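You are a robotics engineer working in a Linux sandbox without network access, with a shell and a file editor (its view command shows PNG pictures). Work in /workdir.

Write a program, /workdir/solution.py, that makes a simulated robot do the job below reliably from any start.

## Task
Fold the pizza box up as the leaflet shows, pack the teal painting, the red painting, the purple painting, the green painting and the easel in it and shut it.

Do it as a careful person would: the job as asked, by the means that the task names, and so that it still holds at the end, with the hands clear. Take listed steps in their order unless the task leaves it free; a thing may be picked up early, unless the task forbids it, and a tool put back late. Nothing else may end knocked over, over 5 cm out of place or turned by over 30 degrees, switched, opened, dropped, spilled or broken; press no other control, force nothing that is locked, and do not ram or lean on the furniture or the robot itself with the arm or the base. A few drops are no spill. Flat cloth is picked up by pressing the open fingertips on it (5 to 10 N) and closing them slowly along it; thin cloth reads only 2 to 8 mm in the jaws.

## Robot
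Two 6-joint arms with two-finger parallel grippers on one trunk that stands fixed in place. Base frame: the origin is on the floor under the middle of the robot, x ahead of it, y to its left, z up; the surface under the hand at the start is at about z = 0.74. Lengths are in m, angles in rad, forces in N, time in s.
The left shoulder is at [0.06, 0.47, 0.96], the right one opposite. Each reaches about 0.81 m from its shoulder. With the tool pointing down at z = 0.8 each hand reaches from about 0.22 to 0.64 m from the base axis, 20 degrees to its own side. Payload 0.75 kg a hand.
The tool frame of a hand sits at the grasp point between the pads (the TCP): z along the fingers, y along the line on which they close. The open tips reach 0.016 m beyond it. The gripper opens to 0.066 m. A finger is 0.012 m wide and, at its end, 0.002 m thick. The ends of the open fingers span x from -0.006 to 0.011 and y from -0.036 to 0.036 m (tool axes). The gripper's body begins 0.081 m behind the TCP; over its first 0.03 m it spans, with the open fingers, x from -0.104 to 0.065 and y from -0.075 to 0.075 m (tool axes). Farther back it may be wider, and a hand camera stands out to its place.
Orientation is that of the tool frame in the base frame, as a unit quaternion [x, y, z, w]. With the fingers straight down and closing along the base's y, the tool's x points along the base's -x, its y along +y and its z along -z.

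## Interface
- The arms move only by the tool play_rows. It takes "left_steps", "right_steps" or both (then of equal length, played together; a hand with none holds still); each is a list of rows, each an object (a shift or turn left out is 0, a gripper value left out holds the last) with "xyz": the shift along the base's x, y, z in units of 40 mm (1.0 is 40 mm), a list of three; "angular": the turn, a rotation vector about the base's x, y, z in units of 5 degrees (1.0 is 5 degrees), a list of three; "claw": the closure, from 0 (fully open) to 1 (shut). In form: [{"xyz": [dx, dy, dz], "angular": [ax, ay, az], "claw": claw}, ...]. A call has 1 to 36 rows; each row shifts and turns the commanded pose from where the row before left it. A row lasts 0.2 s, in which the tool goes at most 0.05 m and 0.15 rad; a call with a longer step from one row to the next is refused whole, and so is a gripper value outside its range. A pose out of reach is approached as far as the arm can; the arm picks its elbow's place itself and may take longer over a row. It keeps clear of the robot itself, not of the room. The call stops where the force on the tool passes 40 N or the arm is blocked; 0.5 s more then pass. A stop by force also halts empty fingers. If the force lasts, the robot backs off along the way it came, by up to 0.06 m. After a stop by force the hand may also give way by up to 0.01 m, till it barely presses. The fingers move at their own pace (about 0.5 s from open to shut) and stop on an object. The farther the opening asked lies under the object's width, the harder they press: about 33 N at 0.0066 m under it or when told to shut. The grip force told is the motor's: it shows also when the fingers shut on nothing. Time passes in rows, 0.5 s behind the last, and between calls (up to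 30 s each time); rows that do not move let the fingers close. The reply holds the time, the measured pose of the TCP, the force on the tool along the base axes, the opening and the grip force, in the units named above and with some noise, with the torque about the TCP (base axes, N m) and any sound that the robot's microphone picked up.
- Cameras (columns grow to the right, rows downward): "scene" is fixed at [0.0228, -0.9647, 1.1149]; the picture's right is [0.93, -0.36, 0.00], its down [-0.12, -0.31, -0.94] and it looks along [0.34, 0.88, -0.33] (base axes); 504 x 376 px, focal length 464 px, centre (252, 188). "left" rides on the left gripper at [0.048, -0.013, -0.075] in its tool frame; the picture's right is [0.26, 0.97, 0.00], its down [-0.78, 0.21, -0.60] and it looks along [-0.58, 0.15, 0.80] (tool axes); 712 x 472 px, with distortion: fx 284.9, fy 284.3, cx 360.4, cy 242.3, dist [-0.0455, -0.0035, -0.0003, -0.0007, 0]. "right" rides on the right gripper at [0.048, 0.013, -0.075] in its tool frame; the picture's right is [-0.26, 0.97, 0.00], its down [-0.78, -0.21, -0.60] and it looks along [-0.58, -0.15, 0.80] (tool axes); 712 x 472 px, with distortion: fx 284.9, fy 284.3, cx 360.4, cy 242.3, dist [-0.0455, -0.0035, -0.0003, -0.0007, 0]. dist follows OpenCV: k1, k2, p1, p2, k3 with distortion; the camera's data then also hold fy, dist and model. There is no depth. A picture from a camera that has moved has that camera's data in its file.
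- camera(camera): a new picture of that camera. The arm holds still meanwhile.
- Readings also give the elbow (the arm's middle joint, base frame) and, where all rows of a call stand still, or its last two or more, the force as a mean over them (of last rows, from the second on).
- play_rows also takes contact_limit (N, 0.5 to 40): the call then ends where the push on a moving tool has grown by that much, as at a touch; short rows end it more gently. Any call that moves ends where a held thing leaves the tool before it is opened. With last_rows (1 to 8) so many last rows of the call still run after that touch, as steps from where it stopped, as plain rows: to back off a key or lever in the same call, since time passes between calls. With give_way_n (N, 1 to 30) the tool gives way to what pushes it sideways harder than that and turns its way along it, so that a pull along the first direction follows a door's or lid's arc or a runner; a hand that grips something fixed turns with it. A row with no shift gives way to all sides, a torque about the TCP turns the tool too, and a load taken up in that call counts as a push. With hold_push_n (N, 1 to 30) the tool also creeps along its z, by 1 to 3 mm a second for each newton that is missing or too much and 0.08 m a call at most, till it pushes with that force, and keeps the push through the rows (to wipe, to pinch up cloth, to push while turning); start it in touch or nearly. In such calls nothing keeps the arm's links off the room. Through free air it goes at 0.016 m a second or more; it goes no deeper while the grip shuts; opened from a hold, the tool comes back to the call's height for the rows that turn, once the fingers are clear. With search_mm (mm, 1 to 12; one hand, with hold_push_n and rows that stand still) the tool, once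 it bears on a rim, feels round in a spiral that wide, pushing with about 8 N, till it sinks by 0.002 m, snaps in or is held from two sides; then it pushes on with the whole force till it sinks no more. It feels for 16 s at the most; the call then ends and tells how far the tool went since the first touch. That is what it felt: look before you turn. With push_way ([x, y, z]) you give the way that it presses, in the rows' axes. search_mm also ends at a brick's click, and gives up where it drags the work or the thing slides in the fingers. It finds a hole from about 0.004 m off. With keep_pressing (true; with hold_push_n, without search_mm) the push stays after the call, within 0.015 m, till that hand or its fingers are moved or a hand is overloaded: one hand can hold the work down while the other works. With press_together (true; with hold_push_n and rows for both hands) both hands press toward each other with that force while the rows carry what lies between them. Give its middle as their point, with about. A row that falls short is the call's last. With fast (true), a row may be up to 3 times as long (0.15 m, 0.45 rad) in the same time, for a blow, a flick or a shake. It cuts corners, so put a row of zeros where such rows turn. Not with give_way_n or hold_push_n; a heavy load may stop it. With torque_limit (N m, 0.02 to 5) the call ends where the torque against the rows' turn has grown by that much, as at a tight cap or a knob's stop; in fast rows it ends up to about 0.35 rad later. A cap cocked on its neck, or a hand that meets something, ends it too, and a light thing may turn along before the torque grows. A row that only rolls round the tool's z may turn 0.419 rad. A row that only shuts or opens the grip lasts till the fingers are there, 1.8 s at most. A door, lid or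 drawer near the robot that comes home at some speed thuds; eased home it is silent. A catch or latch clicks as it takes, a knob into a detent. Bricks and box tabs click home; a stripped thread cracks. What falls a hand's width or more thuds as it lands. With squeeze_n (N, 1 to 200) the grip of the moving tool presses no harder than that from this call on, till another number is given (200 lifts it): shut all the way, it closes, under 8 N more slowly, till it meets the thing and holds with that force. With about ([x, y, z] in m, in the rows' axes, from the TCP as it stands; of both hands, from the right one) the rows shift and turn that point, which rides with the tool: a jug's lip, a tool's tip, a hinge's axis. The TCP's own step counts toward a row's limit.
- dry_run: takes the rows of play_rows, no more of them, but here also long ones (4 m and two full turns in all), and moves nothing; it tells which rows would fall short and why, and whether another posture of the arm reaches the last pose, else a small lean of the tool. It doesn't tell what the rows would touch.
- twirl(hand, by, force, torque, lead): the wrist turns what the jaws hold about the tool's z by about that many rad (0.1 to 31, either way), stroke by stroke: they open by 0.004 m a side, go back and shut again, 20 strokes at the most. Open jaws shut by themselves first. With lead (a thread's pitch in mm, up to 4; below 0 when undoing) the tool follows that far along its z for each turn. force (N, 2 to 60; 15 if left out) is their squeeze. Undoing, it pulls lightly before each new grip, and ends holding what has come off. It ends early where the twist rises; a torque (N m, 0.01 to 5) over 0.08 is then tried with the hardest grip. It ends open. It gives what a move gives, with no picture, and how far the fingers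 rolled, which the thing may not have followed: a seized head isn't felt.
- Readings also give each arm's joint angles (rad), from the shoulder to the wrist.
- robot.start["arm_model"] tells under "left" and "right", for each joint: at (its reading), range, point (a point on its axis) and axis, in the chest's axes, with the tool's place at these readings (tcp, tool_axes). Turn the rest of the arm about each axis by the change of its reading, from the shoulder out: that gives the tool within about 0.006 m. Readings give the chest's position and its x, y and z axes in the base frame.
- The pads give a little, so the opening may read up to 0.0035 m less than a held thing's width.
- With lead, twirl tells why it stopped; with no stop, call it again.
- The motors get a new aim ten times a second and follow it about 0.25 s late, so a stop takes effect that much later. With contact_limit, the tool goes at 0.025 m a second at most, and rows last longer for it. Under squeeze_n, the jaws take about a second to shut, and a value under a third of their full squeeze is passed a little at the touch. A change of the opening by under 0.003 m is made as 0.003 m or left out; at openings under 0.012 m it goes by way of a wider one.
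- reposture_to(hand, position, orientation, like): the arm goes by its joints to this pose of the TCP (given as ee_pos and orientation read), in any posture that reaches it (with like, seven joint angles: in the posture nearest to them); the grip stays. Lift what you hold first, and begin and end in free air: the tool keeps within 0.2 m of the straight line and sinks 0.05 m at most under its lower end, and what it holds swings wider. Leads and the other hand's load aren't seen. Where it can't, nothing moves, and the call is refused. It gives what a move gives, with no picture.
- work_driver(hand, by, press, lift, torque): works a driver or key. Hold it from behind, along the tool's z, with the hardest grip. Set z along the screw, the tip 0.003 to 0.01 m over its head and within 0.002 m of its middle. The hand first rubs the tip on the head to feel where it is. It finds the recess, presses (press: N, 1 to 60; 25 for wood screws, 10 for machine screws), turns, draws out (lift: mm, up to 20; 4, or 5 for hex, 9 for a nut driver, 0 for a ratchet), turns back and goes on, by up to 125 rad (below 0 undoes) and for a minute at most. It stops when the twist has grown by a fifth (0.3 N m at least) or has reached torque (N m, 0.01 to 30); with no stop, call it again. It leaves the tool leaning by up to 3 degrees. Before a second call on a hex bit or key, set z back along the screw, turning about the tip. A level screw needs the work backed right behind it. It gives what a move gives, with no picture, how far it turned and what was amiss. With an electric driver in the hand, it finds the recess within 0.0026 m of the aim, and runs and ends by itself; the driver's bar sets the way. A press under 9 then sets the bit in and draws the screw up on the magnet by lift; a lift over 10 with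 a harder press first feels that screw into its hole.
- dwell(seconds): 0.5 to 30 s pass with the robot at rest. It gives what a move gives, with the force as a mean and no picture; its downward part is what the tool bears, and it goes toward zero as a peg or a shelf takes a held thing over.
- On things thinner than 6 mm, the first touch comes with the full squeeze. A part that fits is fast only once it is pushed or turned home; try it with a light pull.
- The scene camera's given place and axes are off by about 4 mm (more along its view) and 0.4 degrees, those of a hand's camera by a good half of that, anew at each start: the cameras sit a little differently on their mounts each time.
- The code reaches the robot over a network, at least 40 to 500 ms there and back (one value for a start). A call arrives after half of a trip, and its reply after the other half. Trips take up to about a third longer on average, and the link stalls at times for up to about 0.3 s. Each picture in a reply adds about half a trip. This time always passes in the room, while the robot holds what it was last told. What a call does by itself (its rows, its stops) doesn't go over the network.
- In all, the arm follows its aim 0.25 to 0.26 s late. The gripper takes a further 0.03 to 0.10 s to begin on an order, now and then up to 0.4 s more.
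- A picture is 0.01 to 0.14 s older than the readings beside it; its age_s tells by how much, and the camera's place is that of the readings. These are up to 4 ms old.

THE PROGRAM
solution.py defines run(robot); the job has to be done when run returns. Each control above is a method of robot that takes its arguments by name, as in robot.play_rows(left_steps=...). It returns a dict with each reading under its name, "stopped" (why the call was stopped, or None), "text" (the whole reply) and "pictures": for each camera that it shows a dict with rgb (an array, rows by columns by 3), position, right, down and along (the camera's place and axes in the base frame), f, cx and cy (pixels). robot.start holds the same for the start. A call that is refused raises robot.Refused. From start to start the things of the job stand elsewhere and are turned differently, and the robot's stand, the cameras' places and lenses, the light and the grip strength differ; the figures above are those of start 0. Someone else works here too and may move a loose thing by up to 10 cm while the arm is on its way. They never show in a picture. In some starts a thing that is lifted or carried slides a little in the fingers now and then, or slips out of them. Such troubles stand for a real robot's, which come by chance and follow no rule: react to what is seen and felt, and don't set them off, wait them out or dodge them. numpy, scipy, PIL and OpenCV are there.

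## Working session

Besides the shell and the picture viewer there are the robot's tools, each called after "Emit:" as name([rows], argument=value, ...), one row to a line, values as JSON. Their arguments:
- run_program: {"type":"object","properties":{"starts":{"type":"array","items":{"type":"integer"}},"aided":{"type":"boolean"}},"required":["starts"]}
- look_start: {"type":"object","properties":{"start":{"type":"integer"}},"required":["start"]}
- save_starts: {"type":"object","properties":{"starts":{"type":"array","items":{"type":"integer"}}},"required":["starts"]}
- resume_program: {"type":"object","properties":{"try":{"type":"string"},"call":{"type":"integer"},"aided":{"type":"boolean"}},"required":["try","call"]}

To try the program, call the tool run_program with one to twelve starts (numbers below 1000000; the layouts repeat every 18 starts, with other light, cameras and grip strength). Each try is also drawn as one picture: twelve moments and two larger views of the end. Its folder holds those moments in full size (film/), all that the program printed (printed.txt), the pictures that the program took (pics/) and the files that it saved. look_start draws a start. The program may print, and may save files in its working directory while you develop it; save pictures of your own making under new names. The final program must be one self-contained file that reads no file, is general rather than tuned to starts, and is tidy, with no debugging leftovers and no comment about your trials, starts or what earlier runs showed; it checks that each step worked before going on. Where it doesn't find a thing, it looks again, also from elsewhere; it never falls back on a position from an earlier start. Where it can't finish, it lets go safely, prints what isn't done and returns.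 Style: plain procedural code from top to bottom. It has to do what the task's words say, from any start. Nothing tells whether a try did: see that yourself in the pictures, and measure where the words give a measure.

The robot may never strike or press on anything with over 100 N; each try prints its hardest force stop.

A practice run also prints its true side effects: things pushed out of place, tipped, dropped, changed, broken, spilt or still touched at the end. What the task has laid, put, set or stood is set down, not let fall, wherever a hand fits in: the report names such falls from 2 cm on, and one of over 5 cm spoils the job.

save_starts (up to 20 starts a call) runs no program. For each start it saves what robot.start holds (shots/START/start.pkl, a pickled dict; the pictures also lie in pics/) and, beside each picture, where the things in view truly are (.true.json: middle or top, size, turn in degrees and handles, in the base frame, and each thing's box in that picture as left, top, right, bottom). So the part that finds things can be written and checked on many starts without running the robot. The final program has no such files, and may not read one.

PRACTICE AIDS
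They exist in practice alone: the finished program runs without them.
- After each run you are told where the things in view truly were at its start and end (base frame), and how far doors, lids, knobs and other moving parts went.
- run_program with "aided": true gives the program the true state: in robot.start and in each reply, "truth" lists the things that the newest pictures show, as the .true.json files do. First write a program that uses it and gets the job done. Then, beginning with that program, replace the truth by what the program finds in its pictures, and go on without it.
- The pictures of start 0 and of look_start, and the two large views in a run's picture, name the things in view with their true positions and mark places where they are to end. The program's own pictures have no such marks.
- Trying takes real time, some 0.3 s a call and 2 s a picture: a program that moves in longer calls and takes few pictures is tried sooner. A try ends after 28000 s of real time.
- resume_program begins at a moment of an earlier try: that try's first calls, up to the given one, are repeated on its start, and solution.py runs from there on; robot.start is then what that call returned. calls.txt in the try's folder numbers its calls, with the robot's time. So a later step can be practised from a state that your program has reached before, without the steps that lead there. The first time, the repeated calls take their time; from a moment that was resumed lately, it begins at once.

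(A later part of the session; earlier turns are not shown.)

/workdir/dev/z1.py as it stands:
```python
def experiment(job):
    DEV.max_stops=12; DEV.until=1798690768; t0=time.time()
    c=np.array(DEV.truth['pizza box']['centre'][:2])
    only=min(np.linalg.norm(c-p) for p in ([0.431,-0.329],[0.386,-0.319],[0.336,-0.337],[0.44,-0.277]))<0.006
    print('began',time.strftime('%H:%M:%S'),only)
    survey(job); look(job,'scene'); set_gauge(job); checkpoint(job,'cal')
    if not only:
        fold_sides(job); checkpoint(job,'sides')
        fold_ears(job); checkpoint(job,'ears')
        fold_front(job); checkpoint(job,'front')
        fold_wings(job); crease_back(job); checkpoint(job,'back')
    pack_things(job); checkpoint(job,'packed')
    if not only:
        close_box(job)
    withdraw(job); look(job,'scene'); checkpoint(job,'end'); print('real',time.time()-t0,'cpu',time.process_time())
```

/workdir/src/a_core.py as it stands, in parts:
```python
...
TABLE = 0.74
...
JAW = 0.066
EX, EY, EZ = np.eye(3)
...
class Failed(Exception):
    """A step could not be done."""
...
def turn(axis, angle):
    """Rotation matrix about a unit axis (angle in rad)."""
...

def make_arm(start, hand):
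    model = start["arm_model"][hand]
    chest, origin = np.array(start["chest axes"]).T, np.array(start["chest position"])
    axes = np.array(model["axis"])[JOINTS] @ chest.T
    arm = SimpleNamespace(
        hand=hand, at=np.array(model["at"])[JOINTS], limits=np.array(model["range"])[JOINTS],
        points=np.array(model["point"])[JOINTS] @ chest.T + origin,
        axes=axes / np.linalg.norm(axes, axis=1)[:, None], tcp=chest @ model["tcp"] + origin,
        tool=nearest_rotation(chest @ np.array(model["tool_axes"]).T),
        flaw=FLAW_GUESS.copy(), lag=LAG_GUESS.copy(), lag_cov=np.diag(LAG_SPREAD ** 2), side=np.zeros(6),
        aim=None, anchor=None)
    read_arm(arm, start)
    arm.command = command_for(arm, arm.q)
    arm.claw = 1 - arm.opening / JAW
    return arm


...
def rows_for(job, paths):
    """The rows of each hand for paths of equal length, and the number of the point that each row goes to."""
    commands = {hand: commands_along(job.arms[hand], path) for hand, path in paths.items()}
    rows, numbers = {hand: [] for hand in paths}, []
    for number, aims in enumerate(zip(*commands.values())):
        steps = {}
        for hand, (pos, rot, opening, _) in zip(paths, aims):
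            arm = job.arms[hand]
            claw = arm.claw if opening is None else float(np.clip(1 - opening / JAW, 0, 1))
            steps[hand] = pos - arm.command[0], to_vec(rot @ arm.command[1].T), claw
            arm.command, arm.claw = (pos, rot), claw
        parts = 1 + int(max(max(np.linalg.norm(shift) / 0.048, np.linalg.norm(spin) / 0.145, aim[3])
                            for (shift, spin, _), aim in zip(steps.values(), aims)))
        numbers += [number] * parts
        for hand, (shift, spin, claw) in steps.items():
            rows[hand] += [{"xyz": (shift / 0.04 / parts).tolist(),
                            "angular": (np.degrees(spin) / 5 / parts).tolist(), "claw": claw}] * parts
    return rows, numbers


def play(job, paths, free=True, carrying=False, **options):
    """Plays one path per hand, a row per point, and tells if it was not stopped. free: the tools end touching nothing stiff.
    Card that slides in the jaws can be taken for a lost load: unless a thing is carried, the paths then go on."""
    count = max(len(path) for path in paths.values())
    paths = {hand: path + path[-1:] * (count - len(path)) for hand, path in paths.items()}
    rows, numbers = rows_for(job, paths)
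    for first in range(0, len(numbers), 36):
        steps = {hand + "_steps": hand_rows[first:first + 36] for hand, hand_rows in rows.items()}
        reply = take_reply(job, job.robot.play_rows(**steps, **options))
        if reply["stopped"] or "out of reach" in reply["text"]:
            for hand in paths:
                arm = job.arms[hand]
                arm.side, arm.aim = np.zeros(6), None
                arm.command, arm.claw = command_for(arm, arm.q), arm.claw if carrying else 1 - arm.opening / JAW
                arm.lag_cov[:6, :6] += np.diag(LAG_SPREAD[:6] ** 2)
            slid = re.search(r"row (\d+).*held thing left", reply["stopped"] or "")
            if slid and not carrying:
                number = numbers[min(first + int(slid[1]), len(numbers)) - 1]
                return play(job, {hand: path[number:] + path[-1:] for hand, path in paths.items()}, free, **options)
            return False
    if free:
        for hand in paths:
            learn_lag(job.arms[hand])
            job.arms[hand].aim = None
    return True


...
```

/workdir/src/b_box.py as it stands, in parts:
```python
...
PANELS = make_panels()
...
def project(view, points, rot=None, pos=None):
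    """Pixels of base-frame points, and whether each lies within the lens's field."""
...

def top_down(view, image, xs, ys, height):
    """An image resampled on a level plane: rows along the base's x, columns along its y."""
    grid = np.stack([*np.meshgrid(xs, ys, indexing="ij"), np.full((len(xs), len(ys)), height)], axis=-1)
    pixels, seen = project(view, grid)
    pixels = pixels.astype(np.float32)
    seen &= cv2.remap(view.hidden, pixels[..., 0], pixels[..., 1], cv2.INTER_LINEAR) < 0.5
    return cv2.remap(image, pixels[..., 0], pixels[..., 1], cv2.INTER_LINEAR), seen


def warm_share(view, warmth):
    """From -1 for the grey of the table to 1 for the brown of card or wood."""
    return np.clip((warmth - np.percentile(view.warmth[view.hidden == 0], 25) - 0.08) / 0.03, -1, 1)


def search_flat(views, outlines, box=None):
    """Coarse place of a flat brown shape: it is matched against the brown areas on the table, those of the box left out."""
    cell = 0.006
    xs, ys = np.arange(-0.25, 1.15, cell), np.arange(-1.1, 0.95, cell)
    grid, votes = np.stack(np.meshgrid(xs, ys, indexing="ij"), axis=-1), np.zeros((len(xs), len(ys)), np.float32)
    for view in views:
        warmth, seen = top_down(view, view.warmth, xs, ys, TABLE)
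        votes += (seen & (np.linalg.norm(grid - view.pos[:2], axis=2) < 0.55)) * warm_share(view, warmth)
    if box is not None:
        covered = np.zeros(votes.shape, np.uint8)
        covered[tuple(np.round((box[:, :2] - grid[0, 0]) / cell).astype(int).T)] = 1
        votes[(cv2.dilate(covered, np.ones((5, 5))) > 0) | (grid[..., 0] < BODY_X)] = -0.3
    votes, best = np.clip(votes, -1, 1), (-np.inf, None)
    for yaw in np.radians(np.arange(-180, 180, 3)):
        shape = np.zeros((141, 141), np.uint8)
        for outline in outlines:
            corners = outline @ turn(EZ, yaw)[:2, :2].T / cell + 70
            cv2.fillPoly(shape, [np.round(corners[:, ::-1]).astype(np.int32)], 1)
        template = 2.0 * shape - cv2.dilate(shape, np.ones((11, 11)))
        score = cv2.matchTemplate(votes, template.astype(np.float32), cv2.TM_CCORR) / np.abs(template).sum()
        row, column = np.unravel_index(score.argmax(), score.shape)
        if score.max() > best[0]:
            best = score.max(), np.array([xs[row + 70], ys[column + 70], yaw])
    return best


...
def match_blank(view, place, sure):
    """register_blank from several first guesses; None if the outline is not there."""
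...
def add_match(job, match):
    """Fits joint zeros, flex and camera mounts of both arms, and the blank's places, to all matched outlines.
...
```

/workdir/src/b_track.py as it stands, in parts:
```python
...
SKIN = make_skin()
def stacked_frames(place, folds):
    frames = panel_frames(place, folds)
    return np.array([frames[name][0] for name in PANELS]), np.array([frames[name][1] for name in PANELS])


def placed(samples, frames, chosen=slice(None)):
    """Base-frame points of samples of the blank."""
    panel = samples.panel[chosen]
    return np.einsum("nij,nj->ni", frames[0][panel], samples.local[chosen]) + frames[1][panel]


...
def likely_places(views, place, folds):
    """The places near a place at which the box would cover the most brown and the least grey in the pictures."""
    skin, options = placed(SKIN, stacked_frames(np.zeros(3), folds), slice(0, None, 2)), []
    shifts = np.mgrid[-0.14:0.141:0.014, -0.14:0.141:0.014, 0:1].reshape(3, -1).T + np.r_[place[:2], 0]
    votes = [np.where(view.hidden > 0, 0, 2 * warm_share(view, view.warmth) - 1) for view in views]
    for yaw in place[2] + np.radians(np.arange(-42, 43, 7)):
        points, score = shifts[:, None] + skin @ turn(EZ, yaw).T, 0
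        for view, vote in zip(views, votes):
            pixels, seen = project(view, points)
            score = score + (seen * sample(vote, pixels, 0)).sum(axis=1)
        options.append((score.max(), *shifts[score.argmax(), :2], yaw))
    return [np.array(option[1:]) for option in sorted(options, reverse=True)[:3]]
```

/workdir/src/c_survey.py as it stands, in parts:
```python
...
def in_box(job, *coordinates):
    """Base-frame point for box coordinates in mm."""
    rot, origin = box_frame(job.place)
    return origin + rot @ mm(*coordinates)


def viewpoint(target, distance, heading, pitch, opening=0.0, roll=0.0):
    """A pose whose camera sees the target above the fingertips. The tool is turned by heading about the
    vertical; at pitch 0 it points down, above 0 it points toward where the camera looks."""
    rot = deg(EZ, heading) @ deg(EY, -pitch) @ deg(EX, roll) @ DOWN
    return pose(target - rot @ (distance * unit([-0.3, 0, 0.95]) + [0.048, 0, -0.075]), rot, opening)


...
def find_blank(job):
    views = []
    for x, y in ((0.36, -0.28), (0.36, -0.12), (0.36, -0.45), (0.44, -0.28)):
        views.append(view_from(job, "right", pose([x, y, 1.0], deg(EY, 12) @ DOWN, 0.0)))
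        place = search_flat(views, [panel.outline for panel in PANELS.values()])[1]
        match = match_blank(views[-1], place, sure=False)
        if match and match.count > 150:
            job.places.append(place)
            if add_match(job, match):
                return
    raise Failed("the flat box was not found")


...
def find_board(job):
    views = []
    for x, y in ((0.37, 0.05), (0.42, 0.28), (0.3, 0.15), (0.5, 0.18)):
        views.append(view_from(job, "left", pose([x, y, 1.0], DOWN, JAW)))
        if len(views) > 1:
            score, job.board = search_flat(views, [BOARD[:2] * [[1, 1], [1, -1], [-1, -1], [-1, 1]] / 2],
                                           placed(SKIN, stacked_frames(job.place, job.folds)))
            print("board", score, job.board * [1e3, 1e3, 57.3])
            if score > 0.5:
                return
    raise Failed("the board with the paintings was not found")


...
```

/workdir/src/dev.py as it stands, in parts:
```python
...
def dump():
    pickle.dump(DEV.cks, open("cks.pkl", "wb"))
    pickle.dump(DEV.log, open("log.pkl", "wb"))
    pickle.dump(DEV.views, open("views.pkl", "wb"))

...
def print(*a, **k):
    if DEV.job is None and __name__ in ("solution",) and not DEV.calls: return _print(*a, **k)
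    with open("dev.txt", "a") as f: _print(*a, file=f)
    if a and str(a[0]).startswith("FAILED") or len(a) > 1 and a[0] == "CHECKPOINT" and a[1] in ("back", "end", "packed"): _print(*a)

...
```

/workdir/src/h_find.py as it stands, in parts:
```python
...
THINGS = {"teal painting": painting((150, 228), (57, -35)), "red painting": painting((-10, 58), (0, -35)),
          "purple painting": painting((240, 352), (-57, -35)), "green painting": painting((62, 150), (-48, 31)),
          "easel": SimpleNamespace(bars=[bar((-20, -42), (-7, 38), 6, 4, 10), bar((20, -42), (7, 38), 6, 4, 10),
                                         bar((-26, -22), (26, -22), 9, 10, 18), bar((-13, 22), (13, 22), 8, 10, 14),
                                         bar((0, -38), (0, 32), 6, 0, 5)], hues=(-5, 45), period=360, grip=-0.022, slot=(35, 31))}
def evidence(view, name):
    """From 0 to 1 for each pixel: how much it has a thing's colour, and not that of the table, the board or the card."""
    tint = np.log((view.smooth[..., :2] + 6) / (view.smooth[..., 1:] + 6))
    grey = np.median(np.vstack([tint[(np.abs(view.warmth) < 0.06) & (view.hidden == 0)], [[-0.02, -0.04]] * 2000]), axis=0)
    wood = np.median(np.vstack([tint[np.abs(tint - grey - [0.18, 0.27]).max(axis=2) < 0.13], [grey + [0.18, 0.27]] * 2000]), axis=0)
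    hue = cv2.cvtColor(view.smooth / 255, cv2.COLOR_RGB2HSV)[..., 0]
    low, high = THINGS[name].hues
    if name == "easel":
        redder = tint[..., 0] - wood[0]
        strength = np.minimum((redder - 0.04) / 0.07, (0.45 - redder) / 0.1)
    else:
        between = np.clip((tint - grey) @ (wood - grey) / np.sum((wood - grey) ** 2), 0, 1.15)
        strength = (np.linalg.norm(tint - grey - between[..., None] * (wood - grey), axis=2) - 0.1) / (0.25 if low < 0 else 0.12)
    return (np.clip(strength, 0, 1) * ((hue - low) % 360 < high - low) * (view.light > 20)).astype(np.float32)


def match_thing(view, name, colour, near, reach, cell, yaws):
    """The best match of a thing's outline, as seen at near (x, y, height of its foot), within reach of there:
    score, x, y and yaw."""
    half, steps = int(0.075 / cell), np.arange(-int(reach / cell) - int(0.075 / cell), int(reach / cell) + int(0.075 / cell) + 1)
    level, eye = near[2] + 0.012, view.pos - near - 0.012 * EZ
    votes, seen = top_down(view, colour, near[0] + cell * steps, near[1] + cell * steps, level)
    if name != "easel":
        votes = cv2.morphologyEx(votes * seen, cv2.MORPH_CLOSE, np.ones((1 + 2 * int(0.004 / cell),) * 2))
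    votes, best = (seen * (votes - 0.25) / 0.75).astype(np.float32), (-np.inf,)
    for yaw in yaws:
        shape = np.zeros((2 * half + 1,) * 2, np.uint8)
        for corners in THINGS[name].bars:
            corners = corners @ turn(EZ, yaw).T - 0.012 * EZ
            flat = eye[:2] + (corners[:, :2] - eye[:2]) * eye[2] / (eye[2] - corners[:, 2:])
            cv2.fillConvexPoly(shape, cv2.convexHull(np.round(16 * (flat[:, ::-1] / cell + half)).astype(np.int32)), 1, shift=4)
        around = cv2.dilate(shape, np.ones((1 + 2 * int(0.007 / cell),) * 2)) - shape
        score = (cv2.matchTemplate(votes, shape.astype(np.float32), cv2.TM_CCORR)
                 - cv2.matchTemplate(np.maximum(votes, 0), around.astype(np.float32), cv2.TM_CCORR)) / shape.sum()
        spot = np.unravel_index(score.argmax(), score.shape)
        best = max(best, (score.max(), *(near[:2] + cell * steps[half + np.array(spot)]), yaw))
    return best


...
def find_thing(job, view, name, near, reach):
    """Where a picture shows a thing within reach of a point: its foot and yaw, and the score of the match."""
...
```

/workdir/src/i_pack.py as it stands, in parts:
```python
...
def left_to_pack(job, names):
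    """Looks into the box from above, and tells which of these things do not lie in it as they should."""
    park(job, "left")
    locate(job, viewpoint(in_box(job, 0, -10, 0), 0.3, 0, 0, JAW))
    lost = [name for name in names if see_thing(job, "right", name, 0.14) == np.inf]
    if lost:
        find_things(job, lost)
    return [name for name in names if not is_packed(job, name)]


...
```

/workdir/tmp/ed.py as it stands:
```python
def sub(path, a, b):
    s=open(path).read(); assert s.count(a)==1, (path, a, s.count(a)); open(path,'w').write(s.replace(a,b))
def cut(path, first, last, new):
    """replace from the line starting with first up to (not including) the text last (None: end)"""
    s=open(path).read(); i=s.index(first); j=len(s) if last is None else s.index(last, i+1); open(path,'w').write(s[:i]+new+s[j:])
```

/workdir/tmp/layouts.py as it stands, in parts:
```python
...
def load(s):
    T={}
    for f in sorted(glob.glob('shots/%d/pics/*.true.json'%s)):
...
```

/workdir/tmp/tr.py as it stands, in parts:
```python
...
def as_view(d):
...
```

```bash
cd /workdir/tmp && cat > p1.py <<'EOF'
from ed import *
A='/workdir/src/a_core.py'
sub(A,"    arm.claw = 1 - arm.opening / JAW\n    return arm","    arm.claw = claw_for(arm.opening)\n    return arm")
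sub(A,"def make_arm(start, hand):","def claw_for(opening):\n    return float(np.clip(1 - opening / JAW, 0, 1))\n\n\ndef make_arm(start, hand):")
sub(A,"claw = arm.claw if opening is None else float(np.clip(1 - opening / JAW, 0, 1))","claw = arm.claw if opening is None else claw_for(opening)")
sub(A,"arm.claw if carrying else 1 - arm.opening / JAW","arm.claw if carrying else claw_for(arm.opening)")
B='/workdir/src/b_box.py'
sub(B,'"""Coarse place of a flat brown shape: it is matched against the brown areas on the table, those of the box left out."""',
 '"""Coarse places of a flat brown shape, one for each yaw, with their scores and the best first.\n    The shape is matched against the brown areas on the table, those of the box left out."""')
sub(B,"votes, best = np.clip(votes, -1, 1), (-np.inf, None)","votes, options = np.clip(votes, -1, 1), []")
sub(B,"""        if score.max() > best[0]:
            best = score.max(), np.array([xs[row + 70], ys[column + 70], yaw])
    return best
""","""        options.append((score.max(), np.array([xs[row + 70], ys[column + 70], yaw])))
    return sorted(options, key=lambda option: -option[0])
""")
C='/workdir/src/c_survey.py'
cut(C,"        place = search_flat(views, [panel.outline","    raise Failed(\"the flat box was not found\")",
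'''        places = [place for _, place in search_flat(views, [panel.outline for panel in PANELS.values()])]
        reverse = next(place for place in places if np.cos(place[2] - places[0][2]) < 0)
        matches = [(match_blank(views[-1], place, sure=False), place) for place in (places[0], reverse)]
        match, place = max(matches, key=lambda option: option[0].count if option[0] else 0)
        if match and match.count > 150:
            job.places.append(place)
            if add_match(job, match):
                return
''')
sub(C,"placed(SKIN, stacked_frames(job.place, job.folds)))\n            print","placed(SKIN, stacked_frames(job.place, job.folds)))[0]\n            print")
EOF
python3 p1.py && cd .. && ./mk.sh dev/z1.py && cd tmp && cat > fb.py <<'EOF'
from tr import *
for run in sys.argv[1:]:
  ds=pickle.load(open('/workdir/runs/%s/views.pkl'%run,'rb')); vs=[]; ims=[]
  for d in ds[:4 if '32' in run else 1]:
    v=as_view(d); vs.append(v); t0=time.time()
    opts=search_flat(vs,[p.outline for p in PANELS.values()])
    rev=next(o for o in opts if np.cos(o[1][2]-opts[0][1][2])<0)
    s=''
    for sc,place in (opts[0],rev):
        m=match_blank(v,place,False); s+=' | %.2f %s %s'%(sc,place*[1e3,1e3,57.3],(m.count,round(m.share,2)) if m else None)
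    b=d['truth']['pizza box']
    print(run,s,'true',np.array(b['centre'][:2])*1e3,b['yaw']%360-180,'%.0fs'%(time.time()-t0))
EOF
python3 fb.py 094_start32 094_start18 094_start20 094_start21 094_start24 094_start25 094_start26 094_start28 094_start29 094_start31 094_start34
```

```text
094_start32  | 0.62 [ 338. -536.  162.] None | 0.59 [ 386. -392.  -18.] (np.int64(132), np.float64(0.7)) true [ 431. -329.] -28.0 2s
094_start32  | 0.67 [ 344. -536.  162.] None | 0.64 [ 392. -392.  -18.] (np.int64(104), np.float64(0.69)) true [ 431. -329.] -28.0 2s
094_start32  | 0.71 [ 350. -524.  162.] None | 0.67 [ 392. -380.  -18.] (np.int64(172), np.float64(0.74)) true [ 431. -329.] -28.0 2s
094_start32  | 0.78 [ 344. -530.  159.] None | 0.76 [ 392. -386.  -18.] (np.int64(171), np.float64(0.95)) true [ 431. -329.] -28.0 1s
094_start18  | 0.60 [ 320. -236.  -21.] (np.int64(159), np.float64(0.97)) | 0.59 [ 254. -380.  156.] None true [ 319. -186.] -22.0 1s
094_start20  | 0.68 [ 446. -188.  -24.] (np.int64(214), np.float64(0.8)) | 0.64 [ 386. -338.  162.] None true [ 424. -177.] -22.0 1s
094_start21  | 0.54 [ 356. -242.   27.] (np.int64(145), np.float64(0.92)) | 0.51 [ 428. -380. -153.] None true [ 347. -229.] 26.0 1s
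094_start24  | 0.70 [ 410. -290.  -21.] (np.int64(178), np.float64(0.87)) | 0.66 [ 356. -440.  162.] None true [ 419. -271.] -18.0 1s
094_start25  | 0.57 [ 332. -254.  -33.] (np.int64(138), np.float64(0.99)) | 0.54 [ 236. -386.  147.] None true [ 358. -257.] -38.0 1s
094_start26  | 0.54 [ 422. -236.    9.] (np.int64(189), np.float64(0.83)) | 0.49 [ 440. -386. -171.] None true [ 440. -277.] 15.0 1s
094_start28  | 0.57 [ 368. -290.   21.] (np.int64(169), np.float64(0.98)) | 0.55 [ 422. -440. -162.] None true [ 386. -319.] 19.0 1s
094_start29  | 0.42 [ 458. -350.    0.] (np.int64(157), np.float64(0.7)) | 0.41 [ 458. -500. -174.] None true [ 449. -374.] 1.0 2s
094_start31  | 0.68 [ 326. -332.  -12.] (np.int64(152), np.float64(0.99)) | 0.66 [ 284. -488.  165.] None true [ 336. -337.] -9.0 1s
094_start34  | 0.63 [ 398. -206.    6.] (np.int64(201), np.float64(0.99)) | 0.60 [ 416. -362. -174.] None true [ 383. -212.] 9.0 1s
```

```bash
cd /workdir/tmp && grep -E "seen|found|--|SLIP|grip" ../runs/094_start20/dev.txt | tail -70 | cut -c1-150; ls ../runs | grep -E "^09[0-3]|^08[5-9]"
```

```text
790 seen teal  [305.    3.5 740. ] y-314 s0.96 box [-42.3 185. ] err [0.1 0.2 0. ] y-1 tilt 0
792 seen teal  [305.    3.5 740. ] y-314 s0.63 box [-42.3 185. ] err [0.1 0.2 0. ] y-1 tilt 0
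795 grip right tip [304.8   4.5 743.8] op 49.3 F [-1.2 -3.6  4.1] t 1973
804 seen teal  [ 406.1 -216.4  743. ] y3 s0.91 box [ 56.7 -35.5] err [ 0.6 -1.1  0. ] y2 tilt 0
-- red painting left (0, 24) [305.   5. 740.] -70.0
807 seen red p [666.2 202.  749. ] y-5 s0.76 box [321.7 379.9] err [-1.  0.  0.] y0 tilt 0
809 seen red p [666.9 202.  749. ] y-6 s0.85 box [322.4 379.9] err [-0.3  0.   0. ] y-1 tilt 0
815 grip left tip [666.8 203.9 750.5] op 49.3 F [-6.   3.2  2.3] t 2011
-- red painting right (0, 0) [ 349.3 -216.6  743. ] 0.6571653035276179
825 seen red p [303.5   2.7 740. ] y-69 s0.74 box [-43.3 184.8] err [-1.4  0.4  0. ] y-0 tilt 0
827 seen red p [304.2   2.6 740. ] y-63 s0.71 box [-42.6 184.7] err [-0.7  0.3  0. ] y6 tilt 0
832 grip right tip [304.4   2.5 746. ] op 50.4 F [0.7 1.4 5.3] t 2048
843 seen teal  [ 406.9 -216.4  743. ] y0 s0.92 box [ 58.1 -35.6] err [ 1.4 -1.1  0. ] y-1 tilt 0
844 seen red p [ 349.3 -217.3  743. ] y-4 s0.80 box [  0.5 -35.9] err [ 0.9 -1.3  0. ] y-1 tilt 0
-- purple painting left (180, 12) [305.   5. 740.] -250.00000000000003
847 seen purpl [563.5 123.2 749. ] y83 s0.74 box [217.9 302.6] err [-0.2  0.6  0. ] y0 tilt 0
not seen purple painting 0.29862313147423586
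852 found purpl [564.3 122.5 749. ] y84 s0.90 box [218.7 301.9] err [ 0.6 -0.1  0. ] y1 tilt 0
-- purple painting left (180, 12) [305.   5. 740.] -250.00000000000003
854 seen purpl [562.8 122.5 749. ] y81 s0.49 box [217.2 301.9] err [-0.9 -0.1  0. ] y-2 tilt 0
not seen purple painting 0.3217560494165075
859 found purpl [563.5 122.5 749. ] y84 s0.91 box [217.9 301.9] err [-0.2 -0.1  0. ] y1 tilt 0
-- purple painting left (180, 12) [305.   5. 740.] -250.00000000000003
861 seen purpl [563.5 123.2 749. ] y82 s0.71 box [217.9 302.6] err [-0.2  0.6  0. ] y-1 tilt 0
not seen purple painting 0.3394234446913693
866 found purpl [564.2 122.5 749. ] y84 s0.90 box [218.6 301.9] err [ 0.5 -0.1  0. ] y1 tilt 0
-- purple painting left (180, 12) [305.   5. 740.] -250.00000000000003
868 seen purpl [563.4 123.2 749. ] y82 s0.51 box [217.8 302.6] err [-0.3  0.6  0. ] y-1 tilt 0
not seen purple painting 0.27838346327680025
873 found purpl [564.3 122.5 749. ] y84 s0.90 box [218.7 301.9] err [ 0.6 -0.1  0. ] y1 tilt 0
-- purple painting left (180, 12) [305.   5. 740.] -250.00000000000003
875 seen purpl [563.5 123.2 749. ] y82 s0.49 box [217.9 302.6] err [-0.2  0.6  0. ] y-1 tilt 0
877 seen purpl [562.8 122.5 749. ] y82 s0.42 box [217.2 301.9] err [-0.9 -0.1  0. ] y-1 tilt 0
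883 grip left tip [560.6 124.3 749.9] op 49.3 F [-13.    8.5   3.5] t 2147
-- purple painting right (0, 0) [ 291.8 -217.   743. ] 0.5388488984935541
892 seen purpl [305.    4.2 740. ] y-251 s0.48 box [-41.7 186. ] err [ 0.1 -0.1  0. ] y-1 tilt 0
not seen purple painting 0.08321144719103607
898 found purpl [363.3  54.2 740. ] y23 s0.97 box [ 17.  235.5] err [ 0.1 -0.7  0. ] y0 tilt 0
-- purple painting right (0, 12) [ 291.8 -217.   743. ] 0.5388488984935541
901 seen purpl [363.3  54.9 740. ] y24 s0.87 box [ 17.1 236.2] err [ 0.1 -0.   0. ] y1 tilt 0
903 seen purpl [363.3  54.1 740. ] y22 s0.65 box [ 17.  235.4] err [ 0.1 -0.8  0. ] y-1 tilt 0
907 grip right tip [362.9  53.3 745.8] op 49.3 F [ -4.4 -11.    1.9] t 2202
918 seen teal  [ 406.9 -216.4  743. ] y0 s0.92 box [ 57.6 -35.5] err [ 1.4 -1.1  0. ] y-1 tilt 0
919 seen red p [ 348.6 -217.3  743. ] y-3 s0.82 box [ -0.6 -35.8] err [ 0.2 -1.3  0. ] y0 tilt 0
920 seen purpl [ 293.3 -217.   743. ] y0 s0.96 box [-56. -35.] err [-0.1 -1.3  0. ] y-1 tilt 0
-- green painting left (0, 0) [305.   5. 740.] -70.0
923 seen green [572.5 212.4 749. ] y-4 s0.88 box [227.  391.9] err [-0.7  0.8  0. ] y0 tilt 0
925 seen green [572.5 211.6 749. ] y-3 s0.80 box [226.9 391.1] err [-0.7  0.   0. ] y1 tilt 0
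931 grip left tip [571.7 210.9 752.4] op 49.3 F [-2.6  1.5  5.3] t 2242
-- green painting right (0, 0) [ 300.7 -150.9  743. ] 0.49697704189334946
940 seen green [305.    3.5 740. ] y-70 s0.97 box [-42.4 185.4] err [-0.9  0.2  0. ] y0 tilt 0
942 seen green [305.    2.8 740. ] y-71 s0.91 box [-42.4 184.7] err [-0.9 -0.5  0. ] y-1 tilt 0
946 grip right tip [303.9   1.6 743. ] op 49.0 F [-3.  -3.9  2.9] t 2277
957 seen teal  [ 406.9 -216.4  743. ] y0 s0.92 box [ 58.1 -35.2] err [ 1.4 -1.1  0. ] y-1 tilt 0
958 seen red p [ 348.6 -217.3  743. ] y-1 s0.81 box [ -0.2 -35.5] err [ 0.2 -1.3  0. ] y2 tilt 0
959 seen purpl [ 293.3 -217.   743. ] y0 s0.96 box [-55.5 -34.7] err [-0.1 -1.3  0. ] y-1 tilt 0
960 seen green [ 301.4 -151.7  743. ] y1 s0.96 box [-46.8  30.5] err [ 0.5 -0.   0. ] y0 tilt 0
-- easel left (90, 0) [305.   5. 740.] -160.0
963 seen easel [475.7 177.2 749. ] y83 s0.49 box [130.3 357.9] err [ 1.7 -0.   0. ] y-1 tilt 0
965 seen easel [475.7 177.2 749. ] y84 s0.62 box [130.3 357.9] err [ 1.7 -0.   0. ] y0 tilt 0
969 grip left tip [496.9 174.6 753.5] op 51.1 F [-3.2  1.6  4.6] t 2317
-- easel right (90, 0) [ 383.2 -150.5  743. ] -89.49864223121529
978 seen easel [304.3   2.8 740. ] y-161 s0.60 box [-42.6 185. ] err [-0.6  0.5  0. ] y-1 tilt 0
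980 seen easel [303.6   3.5 740. ] y-161 s0.55 box [-43.3 185.7] err [-1.3  1.2  0. ] y-1 tilt 0
984 grip right tip [298.1  25.6 745.1] op 51.1 F [-1.9 -3.9  3.7] t 2351
995 seen teal  [ 406.9 -216.4  743. ] y0 s0.92 box [ 57.7 -35.4] err [ 1.4 -1.1  0. ] y-1 tilt 0
996 seen red p [ 347.9 -217.3  743. ] y-1 s0.83 box [ -1.2 -35.7] err [-0.5 -1.3  0. ] y2 tilt 0
997 seen purpl [ 293.3 -217.   743. ] y0 s0.96 box [-55.8 -34.9] err [-0.1 -1.3  0. ] y-1 tilt 0
998 seen green [ 301.4 -151.7  743. ] y2 s0.96 box [-47.2  30.3] err [ 0.5 -0.   0. ] y1 tilt 0
999 seen easel [ 385.4 -151.2  743. ] y-89 s0.51 box [36.9 30.1] err [-1.4 -1.   0. ] y1 tilt 0
085_start0
086_start0
087_start0
088_start0
089_start0
090_start0
091_start0
092_start0
093_start11
093_start6
```

```bash
cd /workdir/tmp && cat > mkset.py <<'EOF'
from tr import *
import re,os
out=[]
for run in sorted(glob.glob('/workdir/runs/09[2-9]_*')+glob.glob('/workdir/runs/1[0-9][0-9]_*')):
    if not os.path.exists(run+'/dev.txt'): continue
    lines=open(run+'/dev.txt').read().split('\n')
    if not any(' seen ' in l for l in lines): continue
    views={d['call']:d for d in pickle.load(open(run+'/views.pkl','rb'))}; cks=pickle.load(open(run+'/cks.pkl','rb'))
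    last=0
    for l in lines:
        m=re.match(r'(\d+) seen (\w+)',l)
        if m: call=int(m[1]); name=[n for n in THINGS if n.startswith(m[2])][0]
        elif l.startswith('not seen'):
            name=[n for n in THINGS if n in l][0]; call=min(c for c in views if c>last)
        else:
            m=re.match(r'(\d+) ',l)
            if m: last=int(m[1])
            continue
        last=call
        if call not in views or call not in cks: continue
        d=views[call]; j=pickle.loads(cks[call])[0]
        if 'gauge' not in j or name not in d['truth']: continue
        t=d['truth'][name]; t0,c0=j['gauge']
        p=np.r_[c0[:2]+turn(EZ,c0[2]-t0[2])[:2,:2]@(np.array(t['centre'][:2])-t0[:2]),t['foot_top_z'][0]]
        ok,png=cv2.imencode('.png',d['rgb'])
        out.append(dict(run=run[-11:],call=call,name=name,true=p,yaw=t['yaw'],fresh=name in d['fresh'],near=j['things'][name].foot,board=j['board'],place=j['place'],view={**{k:d[k] for k in ('lens','dist','pos','rot')},'png':png}))
print(len(out)); pickle.dump(out,open('set.pkl','wb'))
EOF
python3 mkset.py; cat > ev.py <<'EOF'
from tr import *
S=pickle.load(open('set.pkl','rb'))
def view_of(s): return as_view({**s['view'],'rgb':cv2.imdecode(s['view']['png'],1)})
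if __name__=='__main__':
  res=[]
  for s in S[int(sys.argv[1])::2]:
    f=find_thing(SimpleNamespace(board=s['board'],place=s['place']),view_of(s),s['name'],s['near'],0.14)
    res.append((s['run'],s['call'],s['name'],s['fresh'],f.score,np.linalg.norm((f.foot-s['true'])[:2])*1e3,abs((np.degrees(f.yaw)-s['yaw']+45)%90-45)))
  pickle.dump(res,open('res%s_%s.pkl'%(sys.argv[2],sys.argv[1]),'wb'))
EOF
cat > evs.py <<'EOF'
import pickle,sys,numpy as np
r=sum([pickle.load(open('res%s_%d.pkl'%(sys.argv[1],i),'rb')) for i in (0,1)],[])
for n in sorted({x[2] for x in r}):
    g=[x for x in r if x[2]==n and x[5]<6]
    print(n,len(g),'score',np.round(np.percentile([x[4] for x in g],[0,5,25,50]),2),'err',np.round(np.percentile([x[5] for x in g],[50,90,100]),1),'yaw',np.round(np.percentile([x[6] for x in g],[50,90,100]),1))
for x in sorted(r):
    if x[5]>=6 or x[4]<0.42 or x[6]>5: print(x[:4],'s%.2f e%.1f y%.0f'%x[4:])
EOF
export OMP_NUM_THREADS=1; time (python3 ev.py 0 old & python3 ev.py 1 old; wait); python3 evs.py old
```

```text
354
easel 48 score [0.35 0.43 0.59 0.76] err [1.4 2.7 4.3] yaw [0. 1. 3.]
green painting 52 score [0.67 0.78 0.85 0.9 ] err [1.2 2.7 5.2] yaw [1. 1. 2.]
purple painting 80 score [0.08 0.34 0.77 0.87] err [1.1 2.3 4.7] yaw [1. 2. 3.]
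red painting 83 score [0.19 0.73 0.81 0.83] err [1.5 2.7 5.8] yaw [ 1.  2. 10.]
teal painting 90 score [0.27 0.7  0.88 0.91] err [1.6 2.5 5.3] yaw [1. 2. 5.]
('094_start18', 675, 'teal painting', True) s0.27 e1.7 y3
('094_start20', 776, 'teal painting', True) s0.38 e1.1 y0
('094_start20', 827, 'red painting', True) s0.71 e0.7 y6
('094_start20', 849, 'purple painting', True) s0.30 e1.0 y2
('094_start20', 856, 'purple painting', True) s0.32 e0.2 y1
('094_start20', 863, 'purple painting', True) s0.34 e0.5 y1
('094_start20', 870, 'purple painting', True) s0.28 e0.6 y0
('094_start20', 877, 'purple painting', True) s0.42 e0.9 y1
('094_start20', 894, 'purple painting', True) s0.08 e1.3 y2
('094_start21', 747, 'red painting', True) s0.38 e1.4 y0
('094_start21', 904, 'easel', True) s0.35 e1.9 y0
('094_start24', 665, 'red painting', True) s0.19 e4.9 y10
('094_start29', 685, 'red painting', True) s0.18 e148.7 y13
real	0m43.906s
user	1m19.742s
sys	0m6.583s
```

```bash
cd /workdir/tmp && cat > fh.py <<'EOF'
from ev import *
want=[('094_start18',675),('094_start20',776),('094_start20',849),('094_start21',747),('094_start21',904),('094_start24',665)]
tiles=[]
for s in S:
    if (s['run'],s['call']) in want:
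        v=view_of(s); e=np.repeat((evidence(v,s['name'])*255).astype(np.uint8)[...,None],3,2); e[...,0][v.hidden>0]=np.maximum(e[...,0][v.hidden>0],110)
        tiles.append(np.vstack([v.rgb[:400,110:610,::-1],e[:400,110:610]]))
cv2.imwrite('a.png',np.vstack([np.hstack(tiles[i:i+3]) for i in range(0,len(tiles),3)]))
EOF
python3 fh.py
```

```text
(no output)
```

View /workdir/tmp/a.png

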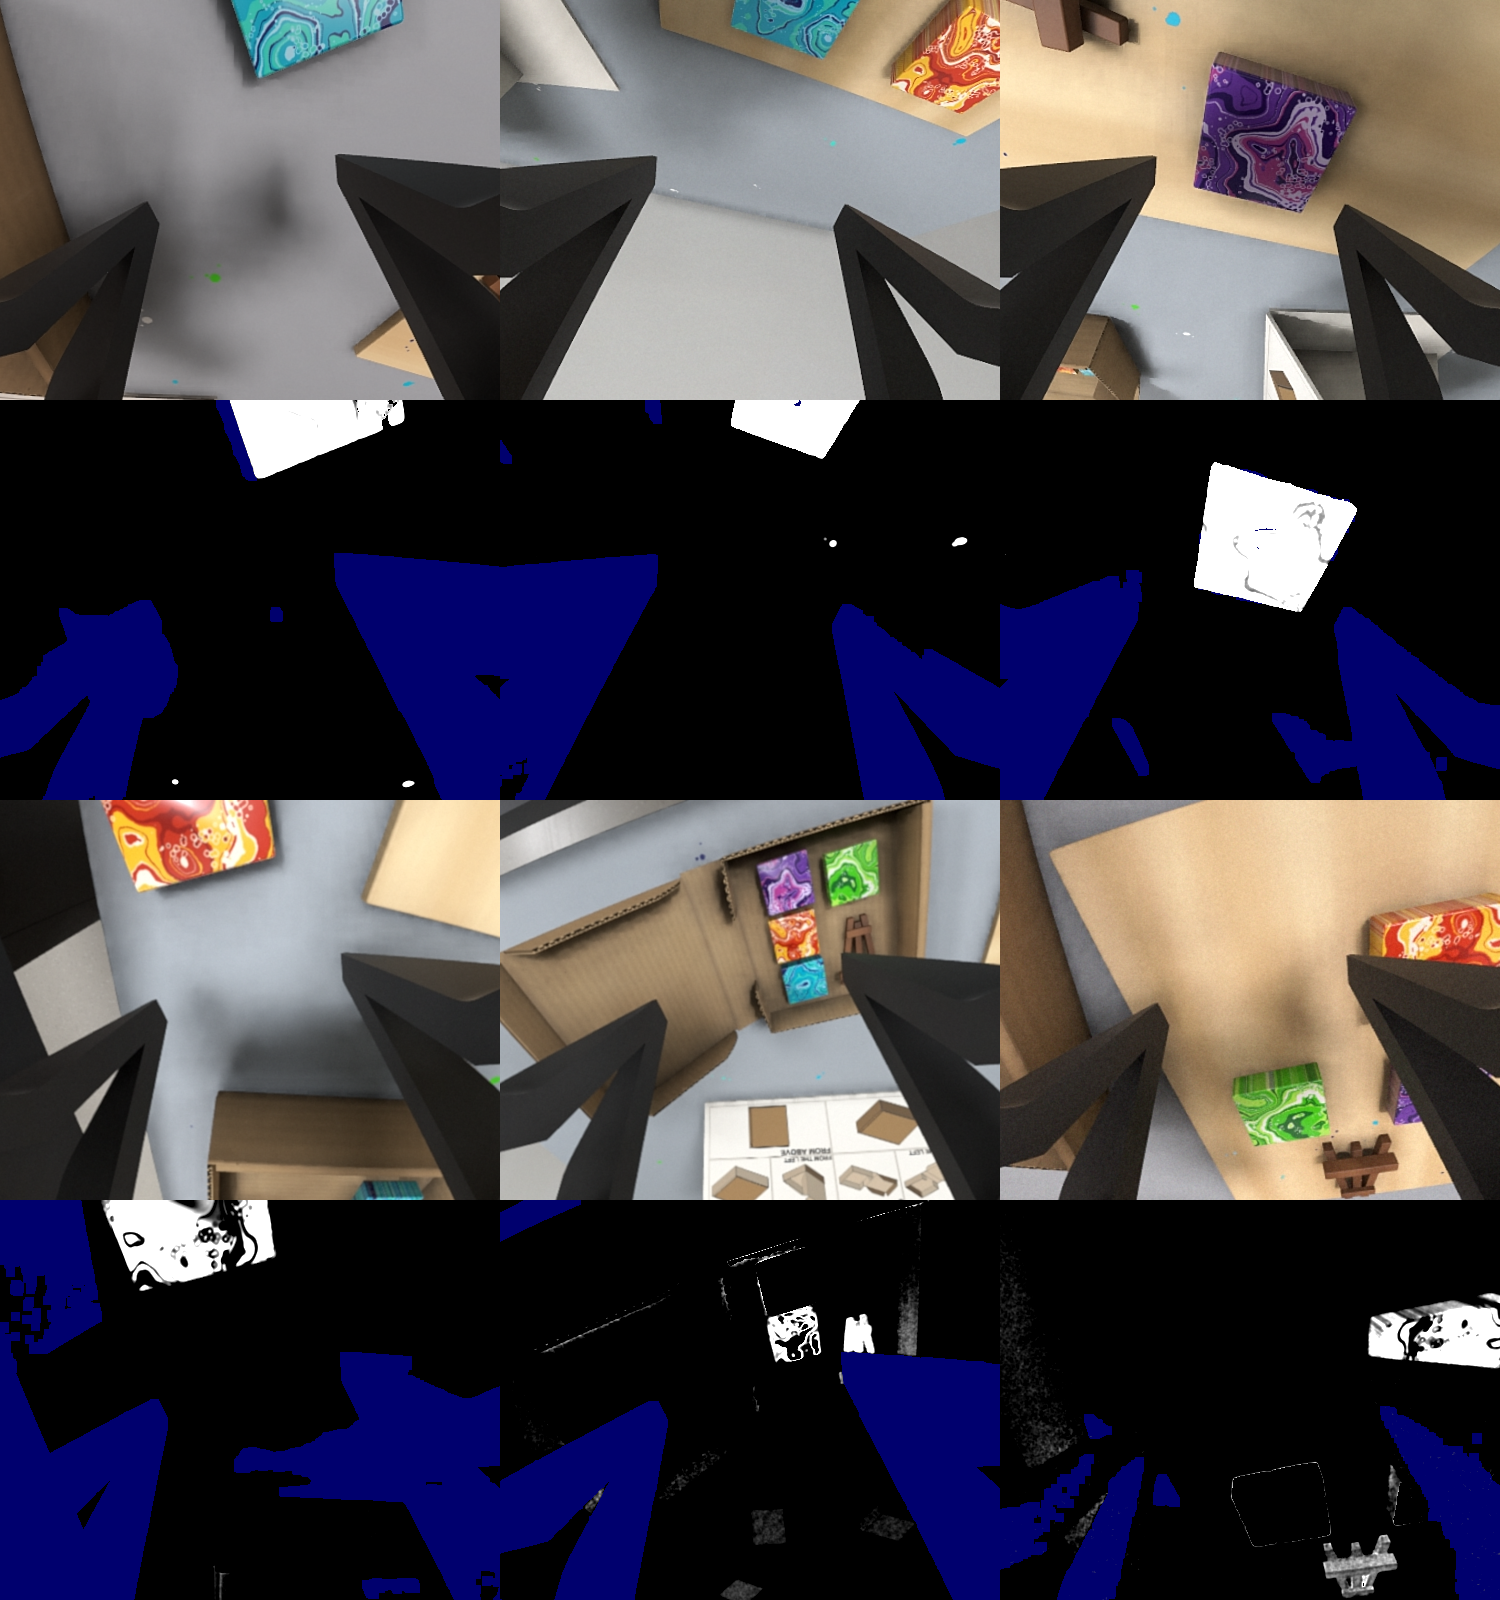

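```bash
cd /workdir/tmp && cat > p2.py <<'EOF'
from ed import *
B='/workdir/src/b_box.py'
cut(B,'def top_down(','def warm_share(','''def top_down(view, image, xs, ys, height):
    """An image resampled on a level plane (0 outside the picture): rows along the base's x, columns along its y."""
    grid = np.stack([*np.meshgrid(xs, ys, indexing="ij"), np.full((len(xs), len(ys)), height)], axis=-1)
    pixels, seen = project(view, grid)
    pixels = pixels.astype(np.float32)
    return cv2.remap(image.astype(np.float32), pixels[..., 0], pixels[..., 1], cv2.INTER_LINEAR) * seen


''')
cut(B,'def warm_share(','def search_flat(','''def brownness(view):
    """For each pixel: from -1 for the grey of the table to 1 for the brown of card or wood."""
    return np.clip((view.warmth - np.percentile(view.warmth[view.hidden == 0], 25) - 0.08) / 0.03, -1, 1)


''')
sub(B,'''        warmth, seen = top_down(view, view.warmth, xs, ys, TABLE)
        votes += (seen & (np.linalg.norm(grid - view.pos[:2], axis=2) < 0.55)) * warm_share(view, warmth)
''','''        near = np.linalg.norm(grid - view.pos[:2], axis=2) < 0.55
        votes += near * top_down(view, brownness(view) * (view.hidden == 0), xs, ys, TABLE)
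''')
sub('/workdir/src/b_track.py','2 * warm_share(view, view.warmth) - 1','2 * brownness(view) - 1')
H='/workdir/src/h_find.py'
sub(H,'''"""From 0 to 1 for each pixel: how much it has a thing's colour, and not that of the table, the board or the card."""''',
'''"""For each pixel: 1 if it has a thing's colour, and not that of the table, the board or the card; below 0 if it has
    another; 0 if glare or the fingers hide it."""''')
sub(H,'''    return (np.clip(strength, 0, 1) * ((hue - low) % 360 < high - low) * (view.light > 20)).astype(np.float32)
''','''    share = np.clip(strength, 0, 1) * ((hue - low) % 360 < high - low) * (view.light > 20)
    return np.maximum((share - 0.25) / 0.75, np.where((view.hidden > 0) | (view.smooth.min(axis=2) > 205), 0, -1))
''')
cut(H,'    votes, seen = top_down(view, colour','    for yaw in yaws:','''    votes, best = top_down(view, colour, near[0] + cell * steps, near[1] + cell * steps, level), (-np.inf,)
    if name != "easel":
        votes = cv2.morphologyEx(votes, cv2.MORPH_CLOSE, np.ones((1 + 2 * int(0.004 / cell),) * 2))
''')
sub('/workdir/src/i_pack.py','viewpoint(in_box(job, 0, -10, 0), 0.3, 0, 0, JAW)','viewpoint(in_box(job, 20, 0, 0), 0.3, 0, 0, JAW)')
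EOF
python3 p2.py && cd .. && ./mk.sh dev/z1.py && cd tmp && export OMP_NUM_THREADS=1; (python3 ev.py 0 new & python3 ev.py 1 new; wait); python3 evs.py new;  python3 fb.py 094_start32 094_start18 094_start21 094_start25 094_start29
```

```text
easel 48 score [0.35 0.43 0.6  0.76] err [1.4 2.7 4.3] yaw [0. 1. 3.]
green painting 52 score [0.77 0.86 0.94 0.96] err [1.2 2.7 5.2] yaw [1. 1. 2.]
purple painting 80 score [0.36 0.86 0.89 0.94] err [1.  2.3 4.7] yaw [1. 2. 3.]
red painting 83 score [0.19 0.73 0.81 0.83] err [1.5 2.7 5.8] yaw [ 1.  2. 11.]
teal painting 90 score [0.28 0.85 0.91 0.92] err [1.6 2.5 5.3] yaw [1. 2. 5.]
('094_start18', 675, 'teal painting', True) s0.28 e1.4 y2
('094_start20', 776, 'teal painting', True) s0.39 e1.1 y0
('094_start20', 827, 'red painting', True) s0.73 e0.8 y6
('094_start20', 894, 'purple painting', True) s0.36 e1.3 y2
('094_start21', 747, 'red painting', True) s0.38 e1.4 y0
('094_start21', 904, 'easel', True) s0.35 e1.9 y0
('094_start24', 665, 'red painting', True) s0.19 e5.5 y11
('094_start29', 685, 'red painting', True) s0.18 e148.7 y13
094_start32  | 0.62 [ 338. -536.  162.] None | 0.59 [ 386. -392.  -18.] (np.int64(132), np.float64(0.7)) true [ 431. -329.] -28.0 2s
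094_start32  | 0.67 [ 344. -536.  162.] None | 0.64 [ 392. -392.  -18.] (np.int64(104), np.float64(0.69)) true [ 431. -329.] -28.0 2s
094_start32  | 0.71 [ 350. -524.  162.] None | 0.67 [ 392. -380.  -18.] (np.int64(172), np.float64(0.74)) true [ 431. -329.] -28.0 2s
094_start32  | 0.78 [ 344. -530.  159.] None | 0.76 [ 392. -386.  -18.] (np.int64(171), np.float64(0.95)) true [ 431. -329.] -28.0 1s
094_start18  | 0.60 [ 320. -236.  -21.] (np.int64(159), np.float64(0.97)) | 0.59 [ 254. -380.  156.] None true [ 319. -186.] -22.0 1s
094_start21  | 0.54 [ 356. -242.   27.] (np.int64(145), np.float64(0.92)) | 0.51 [ 428. -380. -153.] None true [ 347. -229.] 26.0 1s
094_start25  | 0.57 [ 332. -254.  -33.] (np.int64(138), np.float64(0.99)) | 0.54 [ 242. -386.  147.] None true [ 358. -257.] -38.0 1s
094_start29  | 0.42 [ 458. -350.    0.] (np.int64(157), np.float64(0.7)) | 0.41 [ 458. -500. -174.] None true [ 449. -374.] 1.0 2s
```

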